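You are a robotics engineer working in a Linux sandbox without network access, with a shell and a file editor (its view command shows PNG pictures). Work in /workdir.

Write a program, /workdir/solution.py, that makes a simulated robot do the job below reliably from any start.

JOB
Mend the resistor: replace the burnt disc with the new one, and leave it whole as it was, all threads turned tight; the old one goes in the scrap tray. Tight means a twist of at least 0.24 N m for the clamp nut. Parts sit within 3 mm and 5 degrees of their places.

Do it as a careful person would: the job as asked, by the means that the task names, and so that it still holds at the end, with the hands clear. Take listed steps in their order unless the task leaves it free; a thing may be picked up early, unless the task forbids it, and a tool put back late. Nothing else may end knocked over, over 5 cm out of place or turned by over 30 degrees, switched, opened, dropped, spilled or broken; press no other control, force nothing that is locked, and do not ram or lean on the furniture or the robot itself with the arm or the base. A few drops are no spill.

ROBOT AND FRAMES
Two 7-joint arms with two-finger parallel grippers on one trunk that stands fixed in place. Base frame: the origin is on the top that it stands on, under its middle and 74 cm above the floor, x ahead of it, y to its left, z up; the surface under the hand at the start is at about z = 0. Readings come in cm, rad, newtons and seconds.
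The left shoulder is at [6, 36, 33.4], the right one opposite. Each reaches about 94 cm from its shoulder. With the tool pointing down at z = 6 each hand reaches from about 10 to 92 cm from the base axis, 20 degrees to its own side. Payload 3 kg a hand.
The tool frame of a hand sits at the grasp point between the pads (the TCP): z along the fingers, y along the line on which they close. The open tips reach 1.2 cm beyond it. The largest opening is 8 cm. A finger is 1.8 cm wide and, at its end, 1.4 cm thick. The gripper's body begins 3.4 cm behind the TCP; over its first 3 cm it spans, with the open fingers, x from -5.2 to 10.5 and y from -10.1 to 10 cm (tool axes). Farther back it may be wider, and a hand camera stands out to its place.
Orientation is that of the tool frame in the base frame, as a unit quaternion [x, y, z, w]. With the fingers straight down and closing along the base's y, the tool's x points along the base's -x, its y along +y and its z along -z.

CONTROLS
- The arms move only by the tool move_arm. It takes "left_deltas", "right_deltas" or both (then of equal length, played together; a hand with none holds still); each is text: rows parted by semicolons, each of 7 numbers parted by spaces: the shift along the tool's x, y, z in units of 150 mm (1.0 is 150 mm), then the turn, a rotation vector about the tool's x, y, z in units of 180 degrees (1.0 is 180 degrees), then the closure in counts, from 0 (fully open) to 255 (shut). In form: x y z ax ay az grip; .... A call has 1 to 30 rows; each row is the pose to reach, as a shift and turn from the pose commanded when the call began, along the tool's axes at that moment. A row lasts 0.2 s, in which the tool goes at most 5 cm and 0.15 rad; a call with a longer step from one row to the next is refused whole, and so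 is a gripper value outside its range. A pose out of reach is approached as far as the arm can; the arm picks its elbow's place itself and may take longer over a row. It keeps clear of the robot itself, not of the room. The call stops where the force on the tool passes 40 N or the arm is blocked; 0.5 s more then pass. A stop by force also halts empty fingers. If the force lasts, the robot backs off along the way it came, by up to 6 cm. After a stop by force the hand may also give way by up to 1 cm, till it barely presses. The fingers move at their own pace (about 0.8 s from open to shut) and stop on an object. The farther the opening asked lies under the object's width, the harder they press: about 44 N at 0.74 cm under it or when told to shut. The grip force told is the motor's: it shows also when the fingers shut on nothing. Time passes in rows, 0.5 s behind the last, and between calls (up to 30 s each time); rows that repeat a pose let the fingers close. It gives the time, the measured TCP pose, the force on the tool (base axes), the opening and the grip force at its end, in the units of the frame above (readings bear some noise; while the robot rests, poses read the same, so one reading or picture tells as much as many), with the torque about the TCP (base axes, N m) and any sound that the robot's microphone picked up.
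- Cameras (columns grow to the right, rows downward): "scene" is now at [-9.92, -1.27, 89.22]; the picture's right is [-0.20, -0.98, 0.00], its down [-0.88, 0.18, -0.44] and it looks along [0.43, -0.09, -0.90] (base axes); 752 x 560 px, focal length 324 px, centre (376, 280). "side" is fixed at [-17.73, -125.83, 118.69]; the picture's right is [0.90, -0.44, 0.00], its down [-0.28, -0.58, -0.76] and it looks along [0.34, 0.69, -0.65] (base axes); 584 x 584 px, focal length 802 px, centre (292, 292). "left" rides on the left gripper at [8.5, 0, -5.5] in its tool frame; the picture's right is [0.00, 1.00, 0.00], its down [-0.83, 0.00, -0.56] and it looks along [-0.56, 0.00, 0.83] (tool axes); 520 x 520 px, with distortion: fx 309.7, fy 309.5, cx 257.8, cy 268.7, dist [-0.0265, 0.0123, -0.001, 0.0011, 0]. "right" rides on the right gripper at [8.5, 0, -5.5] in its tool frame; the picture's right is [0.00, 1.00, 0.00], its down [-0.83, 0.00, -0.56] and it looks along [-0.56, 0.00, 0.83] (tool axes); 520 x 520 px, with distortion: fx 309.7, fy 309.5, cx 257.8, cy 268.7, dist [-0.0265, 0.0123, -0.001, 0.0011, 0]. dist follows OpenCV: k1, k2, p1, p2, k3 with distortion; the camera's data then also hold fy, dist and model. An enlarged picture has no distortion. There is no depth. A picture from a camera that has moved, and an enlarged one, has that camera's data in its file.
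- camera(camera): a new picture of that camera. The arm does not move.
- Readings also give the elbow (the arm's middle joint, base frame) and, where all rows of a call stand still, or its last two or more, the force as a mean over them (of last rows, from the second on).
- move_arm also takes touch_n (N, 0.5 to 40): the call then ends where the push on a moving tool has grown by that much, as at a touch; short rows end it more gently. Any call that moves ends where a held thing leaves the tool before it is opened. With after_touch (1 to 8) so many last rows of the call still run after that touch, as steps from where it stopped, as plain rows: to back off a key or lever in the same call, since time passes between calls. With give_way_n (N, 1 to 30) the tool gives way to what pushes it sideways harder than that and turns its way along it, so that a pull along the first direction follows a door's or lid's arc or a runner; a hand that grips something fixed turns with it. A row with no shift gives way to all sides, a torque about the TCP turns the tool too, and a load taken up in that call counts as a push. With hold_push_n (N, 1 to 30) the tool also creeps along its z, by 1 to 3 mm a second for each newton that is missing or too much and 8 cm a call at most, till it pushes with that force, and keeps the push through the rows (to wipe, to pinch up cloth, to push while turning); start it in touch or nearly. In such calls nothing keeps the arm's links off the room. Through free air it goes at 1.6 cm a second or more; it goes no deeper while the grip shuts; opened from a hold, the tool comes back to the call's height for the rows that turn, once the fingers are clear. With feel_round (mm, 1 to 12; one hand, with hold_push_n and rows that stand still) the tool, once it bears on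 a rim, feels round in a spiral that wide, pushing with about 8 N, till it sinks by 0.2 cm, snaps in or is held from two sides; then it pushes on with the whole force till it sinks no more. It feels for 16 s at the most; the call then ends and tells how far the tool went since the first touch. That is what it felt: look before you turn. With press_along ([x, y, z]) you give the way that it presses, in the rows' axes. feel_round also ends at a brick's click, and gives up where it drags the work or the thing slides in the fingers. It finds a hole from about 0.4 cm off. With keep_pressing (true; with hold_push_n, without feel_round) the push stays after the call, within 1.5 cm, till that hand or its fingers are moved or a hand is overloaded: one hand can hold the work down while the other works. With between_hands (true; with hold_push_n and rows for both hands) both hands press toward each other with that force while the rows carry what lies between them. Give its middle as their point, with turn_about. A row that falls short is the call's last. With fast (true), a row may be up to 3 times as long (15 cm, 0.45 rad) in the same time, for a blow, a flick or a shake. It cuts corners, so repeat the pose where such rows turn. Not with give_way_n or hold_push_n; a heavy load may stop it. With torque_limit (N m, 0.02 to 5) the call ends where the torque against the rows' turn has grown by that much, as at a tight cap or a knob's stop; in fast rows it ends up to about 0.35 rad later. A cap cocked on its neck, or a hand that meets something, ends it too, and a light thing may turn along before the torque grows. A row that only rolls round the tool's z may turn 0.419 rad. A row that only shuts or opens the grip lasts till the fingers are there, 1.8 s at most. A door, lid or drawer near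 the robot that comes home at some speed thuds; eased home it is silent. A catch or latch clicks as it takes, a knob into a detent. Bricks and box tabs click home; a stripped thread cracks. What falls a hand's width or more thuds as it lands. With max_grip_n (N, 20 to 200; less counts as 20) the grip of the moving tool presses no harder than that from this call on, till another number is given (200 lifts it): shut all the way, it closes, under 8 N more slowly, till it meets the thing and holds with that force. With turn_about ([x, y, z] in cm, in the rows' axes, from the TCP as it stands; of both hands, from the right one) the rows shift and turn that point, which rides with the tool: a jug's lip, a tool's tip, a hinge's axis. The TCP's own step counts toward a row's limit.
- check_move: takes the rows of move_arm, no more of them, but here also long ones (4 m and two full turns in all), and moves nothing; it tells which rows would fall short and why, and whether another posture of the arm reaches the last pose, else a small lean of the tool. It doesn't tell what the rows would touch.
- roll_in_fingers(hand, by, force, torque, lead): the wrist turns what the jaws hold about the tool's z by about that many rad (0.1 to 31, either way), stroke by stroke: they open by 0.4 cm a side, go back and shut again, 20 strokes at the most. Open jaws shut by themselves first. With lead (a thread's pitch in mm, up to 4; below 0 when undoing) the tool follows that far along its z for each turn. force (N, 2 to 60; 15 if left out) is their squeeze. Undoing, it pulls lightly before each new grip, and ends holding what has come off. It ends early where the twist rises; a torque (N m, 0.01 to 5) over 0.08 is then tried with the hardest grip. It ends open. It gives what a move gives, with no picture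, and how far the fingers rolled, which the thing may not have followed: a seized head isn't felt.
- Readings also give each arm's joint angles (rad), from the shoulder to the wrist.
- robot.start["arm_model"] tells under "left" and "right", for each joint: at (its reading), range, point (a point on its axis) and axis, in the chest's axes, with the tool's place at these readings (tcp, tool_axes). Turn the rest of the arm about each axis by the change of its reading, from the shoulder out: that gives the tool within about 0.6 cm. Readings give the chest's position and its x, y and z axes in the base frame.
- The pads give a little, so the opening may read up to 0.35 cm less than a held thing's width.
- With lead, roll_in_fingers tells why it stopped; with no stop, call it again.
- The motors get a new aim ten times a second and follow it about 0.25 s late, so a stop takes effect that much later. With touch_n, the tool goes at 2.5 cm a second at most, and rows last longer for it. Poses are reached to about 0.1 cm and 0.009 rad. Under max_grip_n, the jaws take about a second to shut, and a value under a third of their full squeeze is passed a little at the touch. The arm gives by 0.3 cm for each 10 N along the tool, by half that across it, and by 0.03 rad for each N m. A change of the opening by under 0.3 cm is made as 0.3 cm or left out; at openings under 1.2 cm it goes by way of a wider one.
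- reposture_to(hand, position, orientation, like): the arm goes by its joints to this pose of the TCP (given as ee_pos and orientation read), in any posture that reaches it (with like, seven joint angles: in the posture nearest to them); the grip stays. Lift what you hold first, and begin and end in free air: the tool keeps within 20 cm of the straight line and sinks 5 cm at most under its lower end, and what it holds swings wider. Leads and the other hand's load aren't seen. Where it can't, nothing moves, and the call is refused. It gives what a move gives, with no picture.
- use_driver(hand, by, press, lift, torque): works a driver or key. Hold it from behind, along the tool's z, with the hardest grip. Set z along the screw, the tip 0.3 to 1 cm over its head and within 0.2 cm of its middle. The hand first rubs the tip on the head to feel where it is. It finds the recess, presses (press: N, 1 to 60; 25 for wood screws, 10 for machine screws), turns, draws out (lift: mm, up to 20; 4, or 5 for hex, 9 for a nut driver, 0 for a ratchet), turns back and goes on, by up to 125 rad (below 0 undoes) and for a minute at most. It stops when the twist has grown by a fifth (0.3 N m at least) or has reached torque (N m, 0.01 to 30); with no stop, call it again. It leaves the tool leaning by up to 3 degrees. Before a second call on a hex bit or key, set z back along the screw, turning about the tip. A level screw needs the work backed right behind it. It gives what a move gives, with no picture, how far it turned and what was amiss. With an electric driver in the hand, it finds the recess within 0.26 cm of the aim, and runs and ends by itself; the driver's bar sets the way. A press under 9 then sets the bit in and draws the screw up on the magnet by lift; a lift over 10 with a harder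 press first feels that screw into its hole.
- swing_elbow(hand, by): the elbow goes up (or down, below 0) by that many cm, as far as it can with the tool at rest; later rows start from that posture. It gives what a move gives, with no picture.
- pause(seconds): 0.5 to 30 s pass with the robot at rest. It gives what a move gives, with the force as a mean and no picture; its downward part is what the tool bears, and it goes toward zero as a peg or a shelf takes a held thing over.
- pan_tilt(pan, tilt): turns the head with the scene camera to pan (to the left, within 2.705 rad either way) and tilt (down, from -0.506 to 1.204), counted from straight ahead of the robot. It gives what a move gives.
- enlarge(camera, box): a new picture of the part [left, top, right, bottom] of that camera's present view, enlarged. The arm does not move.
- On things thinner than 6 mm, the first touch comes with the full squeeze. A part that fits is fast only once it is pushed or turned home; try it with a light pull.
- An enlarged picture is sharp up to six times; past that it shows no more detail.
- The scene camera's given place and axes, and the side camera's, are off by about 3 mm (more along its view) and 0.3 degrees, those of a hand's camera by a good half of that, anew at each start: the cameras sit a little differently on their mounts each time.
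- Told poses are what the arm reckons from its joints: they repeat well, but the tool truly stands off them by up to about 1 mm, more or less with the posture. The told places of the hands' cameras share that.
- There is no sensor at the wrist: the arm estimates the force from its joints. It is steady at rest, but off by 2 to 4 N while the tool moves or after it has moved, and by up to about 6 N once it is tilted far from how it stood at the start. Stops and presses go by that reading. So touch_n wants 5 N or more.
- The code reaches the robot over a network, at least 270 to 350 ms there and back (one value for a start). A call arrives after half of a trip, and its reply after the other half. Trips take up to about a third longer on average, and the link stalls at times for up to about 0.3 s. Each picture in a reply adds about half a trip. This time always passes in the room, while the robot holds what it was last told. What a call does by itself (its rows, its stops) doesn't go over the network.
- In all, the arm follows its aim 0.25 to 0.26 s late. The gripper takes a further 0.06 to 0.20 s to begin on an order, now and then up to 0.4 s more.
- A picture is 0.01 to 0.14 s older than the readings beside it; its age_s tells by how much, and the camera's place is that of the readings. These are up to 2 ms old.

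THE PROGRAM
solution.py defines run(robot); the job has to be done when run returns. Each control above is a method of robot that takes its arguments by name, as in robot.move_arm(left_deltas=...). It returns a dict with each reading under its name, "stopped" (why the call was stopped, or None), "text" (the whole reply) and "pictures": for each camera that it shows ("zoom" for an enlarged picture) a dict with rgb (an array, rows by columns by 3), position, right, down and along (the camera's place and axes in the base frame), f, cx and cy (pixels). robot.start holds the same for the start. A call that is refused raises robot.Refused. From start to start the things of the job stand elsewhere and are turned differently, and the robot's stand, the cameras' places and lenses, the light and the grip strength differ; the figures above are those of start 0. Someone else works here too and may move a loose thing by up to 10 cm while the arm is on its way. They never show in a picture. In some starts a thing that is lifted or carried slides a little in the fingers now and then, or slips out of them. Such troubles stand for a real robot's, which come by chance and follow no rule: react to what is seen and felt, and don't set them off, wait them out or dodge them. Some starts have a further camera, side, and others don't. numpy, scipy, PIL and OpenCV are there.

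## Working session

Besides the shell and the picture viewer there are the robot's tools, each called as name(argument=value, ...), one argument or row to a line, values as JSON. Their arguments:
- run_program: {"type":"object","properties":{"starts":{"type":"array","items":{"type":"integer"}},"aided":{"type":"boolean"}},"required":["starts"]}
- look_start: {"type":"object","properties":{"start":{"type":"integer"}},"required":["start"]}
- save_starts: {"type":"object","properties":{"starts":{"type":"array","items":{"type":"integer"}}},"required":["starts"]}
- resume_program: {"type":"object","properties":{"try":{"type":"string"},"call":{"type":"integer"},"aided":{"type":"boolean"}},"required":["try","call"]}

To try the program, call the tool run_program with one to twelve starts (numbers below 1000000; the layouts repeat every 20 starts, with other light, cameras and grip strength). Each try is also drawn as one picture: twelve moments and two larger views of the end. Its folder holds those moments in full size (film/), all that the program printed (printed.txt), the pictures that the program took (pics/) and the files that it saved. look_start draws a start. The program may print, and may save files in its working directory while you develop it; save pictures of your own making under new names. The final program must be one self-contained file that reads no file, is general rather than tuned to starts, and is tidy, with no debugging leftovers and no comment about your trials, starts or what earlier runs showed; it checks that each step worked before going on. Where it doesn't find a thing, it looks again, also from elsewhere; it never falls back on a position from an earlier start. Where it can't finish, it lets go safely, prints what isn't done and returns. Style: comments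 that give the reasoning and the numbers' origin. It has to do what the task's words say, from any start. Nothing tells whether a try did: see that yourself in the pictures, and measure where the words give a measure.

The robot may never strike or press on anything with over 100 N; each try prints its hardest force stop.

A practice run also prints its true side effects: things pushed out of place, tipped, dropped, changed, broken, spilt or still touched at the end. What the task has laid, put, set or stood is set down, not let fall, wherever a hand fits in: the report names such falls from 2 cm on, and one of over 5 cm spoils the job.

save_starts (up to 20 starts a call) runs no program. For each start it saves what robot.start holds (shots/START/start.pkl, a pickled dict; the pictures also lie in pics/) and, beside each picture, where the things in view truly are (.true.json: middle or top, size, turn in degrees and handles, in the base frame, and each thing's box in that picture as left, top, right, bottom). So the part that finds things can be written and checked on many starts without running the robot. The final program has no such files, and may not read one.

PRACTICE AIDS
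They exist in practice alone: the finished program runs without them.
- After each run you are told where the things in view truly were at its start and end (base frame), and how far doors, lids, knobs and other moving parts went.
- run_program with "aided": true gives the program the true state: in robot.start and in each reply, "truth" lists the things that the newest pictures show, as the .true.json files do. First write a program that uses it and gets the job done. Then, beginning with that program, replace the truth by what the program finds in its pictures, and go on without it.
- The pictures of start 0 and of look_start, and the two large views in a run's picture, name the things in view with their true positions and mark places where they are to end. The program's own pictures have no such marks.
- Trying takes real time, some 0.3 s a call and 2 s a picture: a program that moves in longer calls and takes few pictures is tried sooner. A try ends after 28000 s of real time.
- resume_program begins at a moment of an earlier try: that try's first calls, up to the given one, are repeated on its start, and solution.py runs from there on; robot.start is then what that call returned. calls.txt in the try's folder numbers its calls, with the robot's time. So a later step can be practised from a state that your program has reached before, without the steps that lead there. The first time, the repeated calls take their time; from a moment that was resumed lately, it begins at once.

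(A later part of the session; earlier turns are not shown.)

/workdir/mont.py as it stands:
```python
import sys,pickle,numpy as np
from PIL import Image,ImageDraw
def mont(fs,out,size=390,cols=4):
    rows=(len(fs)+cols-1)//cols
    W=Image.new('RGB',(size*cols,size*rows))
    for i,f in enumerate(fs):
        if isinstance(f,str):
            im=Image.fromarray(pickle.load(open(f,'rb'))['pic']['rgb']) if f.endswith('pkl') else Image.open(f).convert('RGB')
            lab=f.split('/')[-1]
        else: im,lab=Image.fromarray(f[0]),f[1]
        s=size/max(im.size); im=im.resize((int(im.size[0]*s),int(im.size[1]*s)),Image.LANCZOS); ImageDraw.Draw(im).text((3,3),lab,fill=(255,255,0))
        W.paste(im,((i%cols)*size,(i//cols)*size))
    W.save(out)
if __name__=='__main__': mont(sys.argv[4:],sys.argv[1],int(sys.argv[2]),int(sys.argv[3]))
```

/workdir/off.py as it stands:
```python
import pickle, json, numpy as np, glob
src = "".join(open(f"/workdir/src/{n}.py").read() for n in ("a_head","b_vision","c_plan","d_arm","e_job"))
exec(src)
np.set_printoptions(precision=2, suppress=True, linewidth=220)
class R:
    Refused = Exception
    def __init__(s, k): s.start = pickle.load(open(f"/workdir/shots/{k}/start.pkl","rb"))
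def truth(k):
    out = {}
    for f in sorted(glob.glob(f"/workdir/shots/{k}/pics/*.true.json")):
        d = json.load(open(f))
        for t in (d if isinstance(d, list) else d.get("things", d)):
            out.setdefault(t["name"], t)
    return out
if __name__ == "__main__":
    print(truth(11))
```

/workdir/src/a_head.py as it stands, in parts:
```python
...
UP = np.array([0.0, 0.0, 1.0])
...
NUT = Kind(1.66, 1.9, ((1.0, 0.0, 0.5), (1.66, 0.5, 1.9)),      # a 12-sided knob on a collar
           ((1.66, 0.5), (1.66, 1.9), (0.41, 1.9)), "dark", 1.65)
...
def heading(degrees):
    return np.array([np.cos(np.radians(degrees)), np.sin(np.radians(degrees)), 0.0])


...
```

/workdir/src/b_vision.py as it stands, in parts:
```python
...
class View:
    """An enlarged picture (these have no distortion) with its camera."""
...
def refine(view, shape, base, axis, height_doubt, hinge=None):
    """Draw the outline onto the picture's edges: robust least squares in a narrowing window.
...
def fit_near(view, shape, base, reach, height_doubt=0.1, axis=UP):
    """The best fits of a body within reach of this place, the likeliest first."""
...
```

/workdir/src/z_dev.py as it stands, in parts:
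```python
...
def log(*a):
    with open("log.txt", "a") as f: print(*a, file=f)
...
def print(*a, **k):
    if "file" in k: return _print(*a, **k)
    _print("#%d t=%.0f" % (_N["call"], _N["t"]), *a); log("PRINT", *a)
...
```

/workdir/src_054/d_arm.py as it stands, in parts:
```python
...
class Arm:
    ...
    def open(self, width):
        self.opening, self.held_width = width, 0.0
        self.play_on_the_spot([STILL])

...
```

run_program(
  starts=[8,38],
  aided=true,
)

```text
start 8: the program ran to its end; ended at 357 s after 180 calls; force stops 0; side effects: none; picture: runs/057_start8/film.png
truly, at the start (base frame, cm): blue disc middle [26.0, 4.5, 6.1], turned -90.0 degrees; cooling fin middle [26.0, 4.5, 7.9], turned -90.0 degrees; new disc middle [25.9, 23.1, 1.5], turned 12.0 degrees; cooling fin middle [26.0, 4.5, 11.5], turned -90.0 degrees; blue disc middle [26.0, 4.5, 13.3], turned -90.0 degrees; brass pressure plate middle [26.0, 4.5, 15.0], turned -90.0 degrees; clamp nut middle [26.0, 4.5, 16.5], turned -90.0 degrees; burnt disc middle [26.0, 4.5, 9.7], turned -90.0 degrees; pulse scrap top [28.0, -24.5, 0.4], turned -90.0 degrees; leaflet middle [56.3, 3.8, 13.3], turned -93.0 degrees; spares dish middle [25.9, 23.1, 0.8], turned -78.0 degrees
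truly, at the end (base frame, cm): blue disc middle [26.1, 4.5, 6.1], turned -89.0 degrees; cooling fin middle [26.1, 4.5, 7.9], turned -89.0 degrees; new disc middle [25.9, 23.1, 1.5], turned 12.0 degrees; cooling fin middle [26.1, 4.5, 11.5], turned -89.0 degrees; blue disc middle [26.1, 4.5, 13.3], turned -89.0 degrees; brass pressure plate middle [26.1, 4.5, 15.0], turned -89.0 degrees; clamp nut middle [54.3, -41.5, 1.6], turned 45.0 degrees; burnt disc middle [26.1, 4.5, 9.7], turned -89.0 degrees; pulse scrap top [28.0, -24.5, 0.4], turned -90.0 degrees
#84 t=168 lean -36 touch at 1.56 stopped in row 4 (right hand): the force on the tool changed by as muc
#88 t=178 lean -32 touch at 1.52 stopped in row 3 (right hand): the force on the tool changed by as muc
#92 t=189 lean -28 touch at 1.51 stopped in row 4 (right hand): the force on the tool changed by as muc
#96 t=199 lean -24 touch at 1.49 stopped in row 3 (right hand): the force on the tool changed by as muc
#100 t=211 lean 48 touch at 1.5 stopped in row 4 (right hand): the force on the tool changed by as muc
#104 t=222 lean 52 touch at 1.46 stopped in row 5 (right hand): the force on the tool changed by as muc
#107 t=230 lean 56 touch at 1.78 stopped in row 23 (right hand): the force on the tool changed by as mu
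#110 t=239 lean 60 touch at 2.25 stopped in row 21 (right hand): the force on the tool changed by as mu
#113 t=246 lean 64 touch at 2.72 stopped in row 17 (right hand): the force on the tool changed by as mu
#180 t=356 The resistor is mended, and the burnt disc is in the scrap tray.
#180 t=356 end

start 38: the program ran to its end; ended at 366 s after 180 calls; force stops 0; side effects: none; picture: runs/057_start38/film.png
truly, at the start (base frame, cm): blue disc middle [31.0, -0.5, 6.1], turned -90.0 degrees; cooling fin middle [31.0, -0.5, 7.9], turned -90.0 degrees; new disc middle [23.8, 30.2, 1.5], turned 32.0 degrees; cooling fin middle [31.0, -0.5, 11.5], turned -90.0 degrees; blue disc middle [31.0, -0.5, 13.3], turned -90.0 degrees; brass pressure plate middle [31.0, -0.5, 15.0], turned -90.0 degrees; clamp nut middle [31.0, -0.5, 16.5], turned -90.0 degrees; burnt disc middle [31.0, -0.5, 9.7], turned -90.0 degrees; pulse scrap top [33.0, -29.5, 0.4], turned -90.0 degrees; leaflet middle [56.8, 3.8, 13.3], turned -93.0 degrees; resistor foot middle [31.0, -0.5, 8.5], turned -90.0 degrees
truly, at the end (base frame, cm): blue disc middle [31.1, -0.5, 6.1], turned -90.0 degrees; cooling fin middle [31.1, -0.5, 7.9], turned -90.0 degrees; new disc middle [23.8, 30.2, 1.5], turned 32.0 degrees; cooling fin middle [31.1, -0.5, 11.5], turned -90.0 degrees; blue disc middle [31.1, -0.5, 13.3], turned -90.0 degrees; brass pressure plate middle [31.1, -0.5, 15.0], turned -90.0 degrees; clamp nut middle [54.2, -41.6, 1.6], turned 46.0 degrees; burnt disc middle [31.1, -0.5, 9.7], turned -90.0 degrees; pulse scrap top [33.0, -29.5, 0.4], turned -90.0 degrees
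#84 t=176 lean -36 touch at 1.59 stopped in row 4 (right hand): the force on the tool changed by as muc
#88 t=186 lean -32 touch at 1.54 stopped in row 4 (right hand): the force on the tool changed by as muc
#92 t=196 lean -28 touch at 1.53 stopped in row 4 (right hand): the force on the tool changed by as muc
#96 t=207 lean -24 touch at 1.54 stopped in row 4 (right hand): the force on the tool changed by as muc
#100 t=220 lean 48 touch at 1.51 stopped in row 4 (right hand): the force on the tool changed by as muc
#104 t=230 lean 52 touch at 1.51 stopped in row 3 (right hand): the force on the tool changed by as muc
#107 t=239 lean 56 touch at 1.84 stopped in row 23 (right hand): the force on the tool changed by as mu
#110 t=247 lean 60 touch at 2.28 stopped in row 22 (right hand): the force on the tool changed by as mu
#113 t=254 lean 64 touch at 2.76 stopped in row 17 (right hand): the force on the tool changed by as mu
#180 t=366 The resistor is mended, and the burnt disc is in the scrap tray.
#180 t=366 end
```

```bash
cd /workdir && python3 mont.py tmp/m.png 280 5 $(grep -E "SIDEPIC|FARPIC" runs/057_start8/log.txt | head -19 | awk '{printf "runs/057_start8/p%03d.pkl ", $2}') runs/056_start4/p0{89,9}*.pkl 2>&1 | tail -1; ls tmp/m.png; python3 mont.py tmp/m.png 280 5 $(grep -E "SIDEPIC|FARPIC" runs/057_start8/log.txt | head -20 | awk '{printf "runs/057_start8/p%03d.pkl ", $2}')
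```

```text
FileNotFoundError: [Errno 2] No such file or directory: 'runs/056_start4/p089*.pkl'
tmp/m.png
```

View /workdir/tmp/m.png

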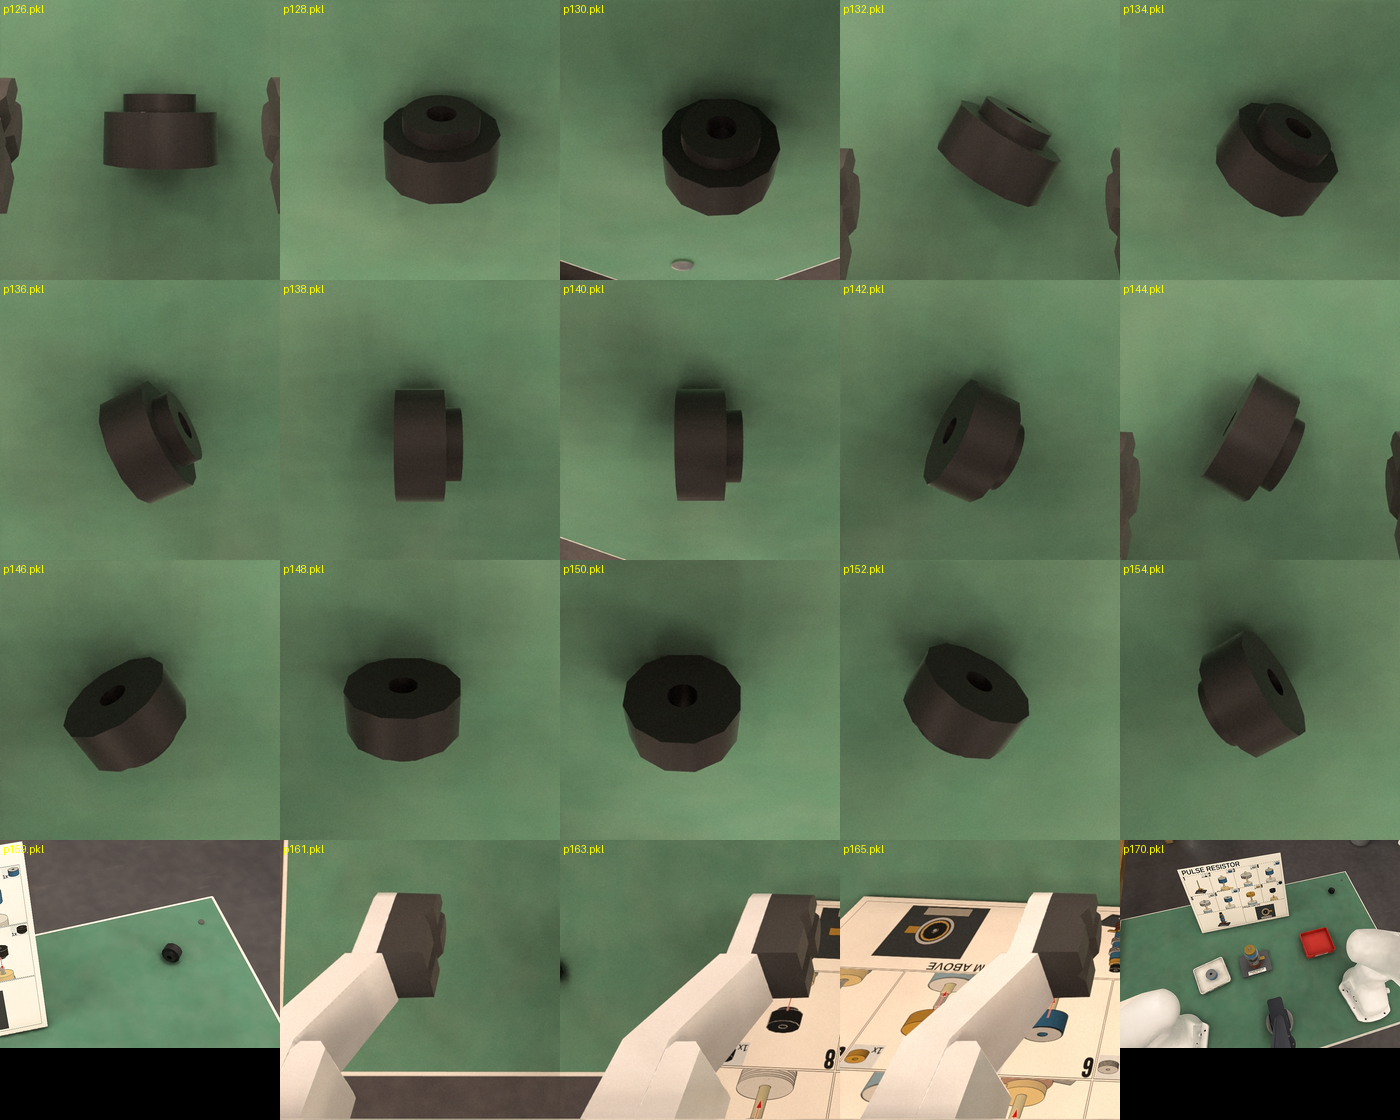

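```bash
cd /workdir && rm -rf src_056 && cp -r src src_056 && cat > t_att.py <<'EOF'
from off import *
import re, time, sys
SH=(NUT.drums,((1.0,0.0),(0.41,0.0),(1.66,0.5),(1.66,1.9),(0.41,1.9)))
def centre_of(f): return f.base+0.95*f.axis
def attitudes(view,near,reach):
    out=[]
    for axis in [UP,-UP]+[heading(a) for a in range(0,360,30)]:
        h=0.95 if axis[2] else 1.62
        f=fit_near(view,SH,near+h*UP-0.95*axis,reach,0.1 if not axis[2] else 0.3,axis)[0]
        if not axis[2]: f=refine(view,SH,f.base,axis,0.1,hinge=UP)
        out.append((round(float(f.share),2),"up" if axis[2]>0 else "down" if axis[2]<0 else round(np.degrees(np.arctan2(f.axis[1],f.axis[0]))),(centre_of(f)-h*UP-near).round(2).tolist()))
    return sorted(out,key=lambda o:-o[0])
if __name__=="__main__":
  for run in ("057_start8","057_start38"):
    for l in open(f"runs/{run}/log.txt"):
        if l.startswith(("SIDEPIC","FARPIC")):
            n=int(l.split()[1]); v=View(pickle.load(open(f"runs/{run}/p%03d.pkl"%n,"rb"))["pic"])
            t=time.process_time(); a=attitudes(v,np.array([54.3,-41.5,0]),2.4)
            flat_=[x for x in a if isinstance(x[1],str)]
            other=[x for x in a if not isinstance(x[1],str) and abs((x[1]-a[0][1]+180)%360-180)>30][:1] if not isinstance(a[0][1],str) else a[1:2]
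            print(l.strip(),a[0],"| next",other,"| flat",[x[:2] for x in flat_],"%.1fs"%(time.process_time()-t))
EOF
python3 t_att.py
```

```text
SIDEPIC 126 -45 52 (0.45, -29, [0.0, -0.09, 0.0]) | next [(0.41, 119, [0.41, 0.11, -0.0])] | flat [(0.41, 'down'), (0.38, 'up')] 0.4s
SIDEPIC 128 -45 0 (0.87, -46, [-0.13, 0.14, -0.01]) | next [(0.64, 150, [0.1, -0.12, -0.01])] | flat [(0.54, 'up'), (0.5, 'down')] 0.4s
SIDEPIC 130 -45 -25 (0.72, 'up', [-0.22, 0.22, 0.22]) | next [(0.72, -51, [-0.09, 0.16, -0.02])] | flat [(0.72, 'up'), (0.71, 'down')] 0.4s
SIDEPIC 132 -15 37 (0.51, -58, [0.01, 0.1, -0.0]) | next [(0.48, 118, [-0.03, 0.04, -0.0])] | flat [(0.49, 'up'), (0.36, 'down')] 0.3s
SIDEPIC 134 -15 0 (0.63, 149, [0.05, -0.22, -0.0]) | next [(0.61, -91, [0.08, 0.03, 0.0])] | flat [(0.62, 'up'), (0.54, 'down')] 0.4s
SIDEPIC 136 15 0 (0.58, -59, [-0.06, -0.08, 0.0]) | next [(0.55, 150, [-0.05, -0.13, 0.0])] | flat [(0.47, 'up'), (0.39, 'down')] 0.3s
SIDEPIC 138 45 0 (0.56, -49, [-0.08, -0.14, 0.0]) | next [(0.47, 62, [-0.21, -0.59, 0.0])] | flat [(0.4, 'up'), (0.38, 'down')] 0.3s
SIDEPIC 140 45 -25 (0.85, -44, [-0.22, -0.12, -0.01]) | next [(0.62, 130, [-0.15, -0.21, -0.0])] | flat [(0.45, 'up'), (0.33, 'down')] 0.4s
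SIDEPIC 142 75 0 (0.56, -3, [-0.57, -0.64, -0.0]) | next [(0.56, -58, [0.1, -0.35, -0.01])] | flat [(0.51, 'up'), (0.44, 'down')] 0.3s
SIDEPIC 144 75 37 (0.5, -58, [-0.03, -0.21, -0.0]) | next [(0.49, 151, [-0.05, -0.11, -0.0])] | flat [(0.43, 'down'), (0.4, 'up')] 0.3s
SIDEPIC 146 105 0 (0.95, -44, [-0.05, -0.17, -0.01]) | next [(0.6, 147, [0.33, -0.57, -0.0])] | flat [(0.59, 'up'), (0.52, 'down')] 0.3s
SIDEPIC 148 135 0 (0.93, -43, [0.03, -0.13, 0.0]) | next [(0.74, 138, [0.4, -0.45, -0.01])] | flat [(0.61, 'up'), (0.56, 'down')] 0.4s
SIDEPIC 150 135 -25 (0.68, 'down', [0.45, -0.48, 0.34]) | next [(0.65, 'up', [-0.12, 0.06, -0.04])] | flat [(0.68, 'down'), (0.65, 'up')] 0.3s
SIDEPIC 152 165 0 (0.88, -46, [0.1, -0.07, 0.0]) | next [(0.54, 1, [-0.04, -0.24, -0.01])] | flat [(0.59, 'up'), (0.5, 'down')] 0.4s
SIDEPIC 154 195 0 (0.55, -60, [0.09, -0.02, -0.0]) | next [(0.52, -120, [1.33, 0.2, -0.0])] | flat [(0.48, 'up'), (0.46, 'down')] 0.4s
FARPIC 159 (0.86, -45, [0.04, -0.46, 0.01]) | next [(0.83, 135, [0.41, -0.83, 0.0])] | flat [(0.44, 'up'), (0.42, 'down')] 0.3s
FARPIC 161 (0.31, -122, [2.37, 0.28, -0.0]) | next [(0.19, 117, [0.61, 1.56, -0.0])] | flat [(0.17, 'up'), (0.17, 'down')] 0.3s
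FARPIC 163 (0.0, 'up', [0.0, 0.0, 0.0]) | next [(0.0, 'down', [0.0, 0.0, 0.0])] | flat [(0.0, 'up'), (0.0, 'down')] 0.0s
FARPIC 165 (0.0, 'up', [0.0, 0.0, 0.0]) | next [(0.0, 'down', [0.0, 0.0, 0.0])] | flat [(0.0, 'up'), (0.0, 'down')] 0.0s
FARPIC 170 (0.8, -45, [0.1, -0.49, -0.03]) | next [(0.78, 136, [0.44, -0.84, -0.02])] | flat [(0.77, 'up'), (0.76, 'down')] 0.3s
FARPIC 172 (0.42, -165, [1.43, 2.57, 0.01]) | next [(0.32, 153, [1.27, 2.33, 0.01])] | flat [(0.31, 'up'), (0.3, 'down')] 0.3s
FARPIC 174 (0.0, 'up', [0.0, 0.0, 0.0]) | next [(0.0, 'down', [0.0, 0.0, 0.0])] | flat [(0.0, 'up'), (0.0, 'down')] 0.0s
FARPIC 176 (0.0, 'up', [0.0, 0.0, 0.0]) | next [(0.0, 'down', [0.0, 0.0, 0.0])] | flat [(0.0, 'up'), (0.0, 'down')] 0.0s
SIDEPIC 126 -45 52 (0.54, -28, [0.02, 0.01, 0.0]) | next [(0.52, 120, [-0.06, 0.07, 0.0])] | flat [(0.53, 'up'), (0.52, 'down')] 0.4s
SIDEPIC 128 -45 0 (0.59, 59, [0.01, 0.13, 0.0]) | next [(0.59, 148, [0.14, -0.18, 0.0])] | flat [(0.57, 'up'), (0.54, 'down')] 0.3s
SIDEPIC 130 -45 -25 (0.71, -122, [0.06, 0.08, -0.01]) | next [(0.66, 88, [0.08, -0.43, 0.01])] | flat [(0.67, 'up'), (0.66, 'down')] 0.3s
SIDEPIC 132 -15 37 (0.67, -58, [-0.01, 0.01, -0.0]) | next [(0.62, 119, [-0.08, -0.08, -0.0])] | flat [(0.56, 'up'), (0.54, 'down')] 0.3s
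SIDEPIC 134 -15 0 (0.71, 150, [-0.09, -0.25, -0.0]) | next [(0.64, -149, [0.01, 0.02, -0.0])] | flat [(0.67, 'up'), (0.57, 'down')] 0.4s
SIDEPIC 136 15 0 (0.57, -149, [-0.28, -0.03, -0.01]) | next [(0.55, -60, [-0.18, 0.02, -0.0])] | flat [(0.54, 'down'), (0.51, 'up')] 0.3s
SIDEPIC 138 45 0 (0.53, -37, [-0.16, -0.27, -0.0]) | next [(0.52, 149, [-0.21, -0.44, -0.01])] | flat [(0.45, 'up'), (0.39, 'down')] 0.3s
SIDEPIC 140 45 -25 (0.68, -39, [-0.19, -0.33, 0.0]) | next [(0.56, 153, [-0.23, -0.43, 0.0])] | flat [(0.46, 'up'), (0.43, 'down')] 0.3s
SIDEPIC 142 75 0 (0.56, -1, [-0.42, -0.68, 0.01]) | next [(0.54, 151, [-0.0, -0.95, 0.0])] | flat [(0.51, 'up'), (0.48, 'down')] 0.3s
SIDEPIC 144 75 37 (0.54, 146, [-0.04, -0.28, 0.0]) | next [(0.52, -33, [-0.33, -0.69, 0.0])] | flat [(0.43, 'down'), (0.41, 'up')] 0.3s
SIDEPIC 146 105 0 (0.75, -41, [0.07, -0.3, 0.0]) | next [(0.57, 179, [0.61, -0.72, -0.0])] | flat [(0.51, 'up'), (0.49, 'down')] 0.3s
SIDEPIC 148 135 0 (0.6, -40, [0.13, -0.27, 0.01]) | next [(0.56, -93, [0.52, -0.3, -0.01])] | flat [(0.59, 'up'), (0.57, 'down')] 0.3s
SIDEPIC 150 135 -25 (0.62, 'up', [0.11, -0.15, 0.27]) | next [(0.6, 3, [0.04, -0.28, -0.0])] | flat [(0.62, 'up'), (0.58, 'down')] 0.4s
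SIDEPIC 152 165 0 (0.66, -40, [0.18, -0.13, 0.0]) | next [(0.58, 90, [0.65, -0.66, 0.0])] | flat [(0.57, 'down'), (0.56, 'up')] 0.4s
SIDEPIC 154 195 0 (0.53, 61, [0.53, 0.31, 0.0]) | next [(0.52, -35, [0.14, -0.07, -0.0])] | flat [(0.41, 'up'), (0.4, 'down')] 0.4s
FARPIC 159 (0.84, -43, [0.1, 0.13, -0.0]) | next [(0.47, 130, [0.47, -0.29, -0.0])] | flat [(0.4, 'down'), (0.32, 'up')] 0.3s
FARPIC 161 (0.6, -137, [-1.0, -1.58, -0.0]) | next [(0.27, -178, [0.67, 2.64, -0.0])] | flat [(0.14, 'up'), (0.14, 'down')] 0.3s
FARPIC 163 (0.0, 'up', [0.0, 0.0, 0.0]) | next [(0.0, 'down', [0.0, 0.0, 0.0])] | flat [(0.0, 'up'), (0.0, 'down')] 0.0s
FARPIC 165 (0.0, 'up', [0.0, 0.0, 0.0]) | next [(0.0, 'down', [0.0, 0.0, 0.0])] | flat [(0.0, 'up'), (0.0, 'down')] 0.0s
FARPIC 170 (0.83, 135, [0.5, -0.26, -0.06]) | next [(0.82, -45, [0.14, 0.1, -0.05])] | flat [(0.73, 'down'), (0.71, 'up')] 0.3s
FARPIC 172 (0.55, -137, [-0.71, -1.6, -0.0]) | next [(0.46, 43, [-0.65, -1.68, -0.0])] | flat [(0.3, 'up'), (0.27, 'down')] 0.3s
FARPIC 174 (0.0, 'up', [0.0, 0.0, 0.0]) | next [(0.0, 'down', [0.0, 0.0, 0.0])] | flat [(0.0, 'up'), (0.0, 'down')] 0.0s
FARPIC 176 (0.0, 'up', [0.0, 0.0, 0.0]) | next [(0.0, 'down', [0.0, 0.0, 0.0])] | flat [(0.0, 'up'), (0.0, 'down')] 0.0s
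```

```bash
cd /workdir && ls && wc -l src/*.py src_054/*.py && diff -r src_054 src | head -400
```

```text
build.sh
drops.py
ed.py
foot.py
kin.py
lg.sh
lib0.py
mont.py
off.py
off_old.py
pics
pk.py
probe_print.py
pushes.py
runs
shots
solution.py
solution_043.py
src
src_018
src_022
src_029
src_034
src_037
src_038
src_039
src_042
src_054
src_056
start0
sub.py
t11.py
t44.py
t_109.py
t_224.py
t_att.py
t_col.py
t_col2.py
t_mc.py
t_mc2.py
t_mc3.py
t_mc_old.py
t_push.py
t_seq.py
t_top.py
t_turn.py
t_up.py
tl.sh
tmp
tp.py
tr.py
tr.sh
ts.py
tv.py
   102 src/a_head.py
   277 src/b_vision.py
   155 src/c_plan.py
   188 src/d_arm.py
   691 src/e_job.py
    19 src/t_aim.py
    35 src/t_check.py
    12 src/t_escape.py
    16 src/t_fake.py
    26 src/t_feel.py
    27 src/t_flip.py
    12 src/t_high.py
    18 src/t_map.py
    28 src/t_pop.py
     6 src/t_press.py
    27 src/t_probe.py
    28 src/t_side.py
    15 src/t_twist.py
    81 src/z_dev.py
    99 src_054/a_head.py
   276 src_054/b_vision.py
   155 src_054/c_plan.py
   188 src_054/d_arm.py
   662 src_054/e_job.py
    19 src_054/t_aim.py
    35 src_054/t_check.py
    12 src_054/t_escape.py
    16 src_054/t_fake.py
    26 src_054/t_feel.py
    12 src_054/t_high.py
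    18 src_054/t_map.py
    28 src_054/t_pop.py
     6 src_054/t_press.py
    27 src_054/t_probe.py
    15 src_054/t_twist.py
    81 src_054/z_dev.py
  3438 total
diff -r src_054/a_head.py src/a_head.py
11a12
> from itertools import product
49a51,52
> UPTURNED = Kind(1.66, 1.9, ((1.66, 0.0, 1.4), (1.0, 1.4, 1.9)),     # the nut, collar uppermost
>                 ((1.66, 0.0), (1.66, 1.4), (1.0, 1.9), (0.41, 1.9)), "dark", 1.45)
diff -r src_054/b_vision.py src/b_vision.py
228,230c228,231
< def fits_of(view, kind, near, reach, height_doubt):
<     """Where parts of this kind lie within reach of this place, the likeliest first."""
<     return [fit.base for fit in fit_near(view, kind.shape, near, reach, height_doubt)
---
> def sightings(view, kinds, near, reach):
>     """Base and kind of such parts within reach of this place, the likeliest first."""
>     fits = [(fit, kind) for kind in kinds for fit in fit_near(view, kind.shape, near, reach, 0.3)]
>     return [(fit.base, kind) for fit, kind in sorted(fits, key=lambda pair: -pair[0].share)
diff -r src_054/e_job.py src/e_job.py
11a12,13
> FULL_LEAN = 52.0    # on the mat, the ridge then stays 5 mm over it
> BACK_LEAN = -25.0   # the same for the camera's side
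22a25,28
> # The least gap (cm) and leeway of the joints (rad) on a way. The narrow one, a last resort, uses up
> # the margin round the stack. Where no leeway is asked, the robot's own check of the way decides.
> ROOMY, CLEAR, NARROW = (0.8, 0.3), (0.0, -np.inf), (-0.8, -np.inf)
> 
233,234c239,240
<         bases = fits_of(view, part.kind, near, 2.4, height_doubt=0.3)
<         if not bases:
---
>         seen = sightings(view, [NUT, UPTURNED] if part is self.nut else [part.kind], near, 2.4)
>         if not seen:
237c243,244
<         part.base = bases[0] if abs(bases[0][2] - near[2]) > 0.25 else flat(bases[0]) + near[2] * UP
---
>         base, part.kind = seen[0]
>         part.base = base if abs(base[2] - near[2]) > 0.25 else flat(base) + near[2] * UP
248c255
<                 for base in fits_of(view, part.kind, near, reach, height_doubt=0.3):
---
>                 for base, _ in sightings(view, [part.kind], near, reach):
258,259c265,266
<         bases = fits_of(self.arm.look(seat, 5.0), kind, seat, 1.0, height_doubt=0.3)
<         return bool(bases) and abs(bases[0][2] - height) < 0.4
---
>         seen = sightings(self.arm.look(seat, 5.0), [kind], seat, 1.0)
>         return bool(seen) and np.linalg.norm((seen[0][0] - seat) / [0.8, 0.8, 0.4]) < 1
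277c284
<         above = pose.above(HOVER) if place == "mat" else pose.at_height(TRAVEL)
---
>         above = pose.at_height(TRAVEL) if place in ("rod", "tray") else pose.above(HOVER)
284a292,293
>         if place == "open mat":      # there the hand is to tip to and fro
>             down += [Pose(pose.point, pose.yaw, lean) for lean in (BACK_LEAN, 15.0, FULL_LEAN)]
293c302
<     def best_of(self, poses, part, place, roomy=False):
---
>     def best_of(self, poses, part, place, room=CLEAR):
303c312
<         free = (gap > 0.8) & (leeway > 0.3) if roomy else gap > 0
---
>         free = (gap > room[0]) & (leeway > room[1])
317c326
<     def free_spot(self, part, next_lean):
---
>     def free_spot(self, part, next_lean, place):
319c328,329
<         spots = self.rod + grid(30.0, 3.0)
---
>         spots = self.rod + (grid(55.0, 5.0) if place == "open mat" else grid(30.0, 3.0))
>         spots = spots[on_mat(spots + 5 * unit(spots - MIDDLE), 0.0) & (spots[:, 0] > NEAR_ROBOT)]
321,322c331,332
<         room = np.min([solid.level_gap(spots) for solid in shunned], axis=0)
<         spots = spots[(room > part.kind.radius + 3.5) & (spots[:, 0] > NEAR_ROBOT)]
---
>         gaps = np.min([solid.level_gap(spots) for solid in shunned], axis=0)
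>         spots = spots[gaps > part.kind.radius + 3.5]
331,336c341,345
<         for roomy in (True, False):
<             for spot in spots[:80]:
<                 pose = self.best_of(self.grips(part, spot, part.lean), part, "mat", roomy)
<                 anew = self.grips(part, spot, next_lean)
<                 if pose and (next_lean == part.lean or self.best_of(anew, part, "mat", roomy)):
<                     return pose
---
>         for room, spot in product((ROOMY, CLEAR), spots[:80]):
>             pose = self.best_of(self.grips(part, spot, part.lean), part, place, room)
>             anew = self.grips(part, spot, next_lean)
>             if pose and (next_lean == part.lean or self.best_of(anew, part, "mat", room)):
>                 return pose
388,389c397,398
<         for lean in (wanted_lean, LEAN - wanted_lean, LEAN / 2):
<             if pose := self.best_of(self.grips(part, part.base, lean), part, "mat"):
---
>         for room, lean in product((CLEAR, NARROW), (wanted_lean, LEAN - wanted_lean, LEAN / 2)):
>             if pose := self.best_of(self.grips(part, part.base, lean), part, "mat", room):
405c414
<         """Lower the part till it touches, let go, and see that it lies there.
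---
>         """Lower the part till it touches, let go and rise.
417d425
<         self.locate(part)
419c427
<     def park(self, part, next_lean=None):
---
>     def park(self, part, next_lean=None, place="mat"):
421c429
<         pose = self.free_spot(part, part.lean if next_lean is None else next_lean)
---
>         pose = self.free_spot(part, part.lean if next_lean is None else next_lean, place)
424c432
<         self.arm.travel(self.lookout(pose, "mat"))
---
>         self.arm.travel(self.lookout(pose, place))
427a436
>         self.locate(part)
429a439,455
>     def turn_over(self, nut):
>         """Right the upturned nut: tip it onto its side, and from there onto its collar.
> 
>         The hand tips it by 77 degrees each time; from 64 degrees on, it falls the rest by itself.
>         """
>         self.park(nut, place="open mat")
>         yaw, spot = self.arm.pose.yaw, nut.base
>         if nut.kind is UPTURNED:
>             # It pivots on an edge that hangs 2 cm under the TCP and 1.2 cm beyond it.
>             for place in (spot, spot - heading(yaw)):
>                 grip = Pose(place + nut.hold(BACK_LEAN), yaw, BACK_LEAN)
>                 self.arm.move(grip.above(HOVER))
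>                 self.close_on(nut, grip)
>                 nut.where = "hand"
>                 self.set_down(nut, Pose(spot + 2 * UP, yaw, FULL_LEAN))
>             self.locate(nut)
> 
449a476
>         self.locate(part)
488a516,517
>         if part.kind is UPTURNED:
>             return self.turn_over(part)
Only in src: t_flip.py
Only in src: t_side.py
diff -r src_054/z_dev.py src/z_dev.py
48c48
< _trace(Job, "bring survey calibrate measure_rod locate search fell_on_rod shows_on_rod go_home free_the_hand pose_at_rod free_spot burnt_is_on_top close_on lift_off pick_up set_down park scrap measure_grip slide_on stroke comes_tight mount holds_fast undo start_thread tighten check_top".split())
---
> _trace(Job, "bring survey calibrate measure_rod locate search fell_on_rod shows_on_rod go_home free_the_hand pose_at_rod free_spot burnt_is_on_top close_on lift_off pick_up set_down park turn_over scrap measure_grip slide_on stroke comes_tight mount holds_fast undo start_thread tighten check_top".split())
```

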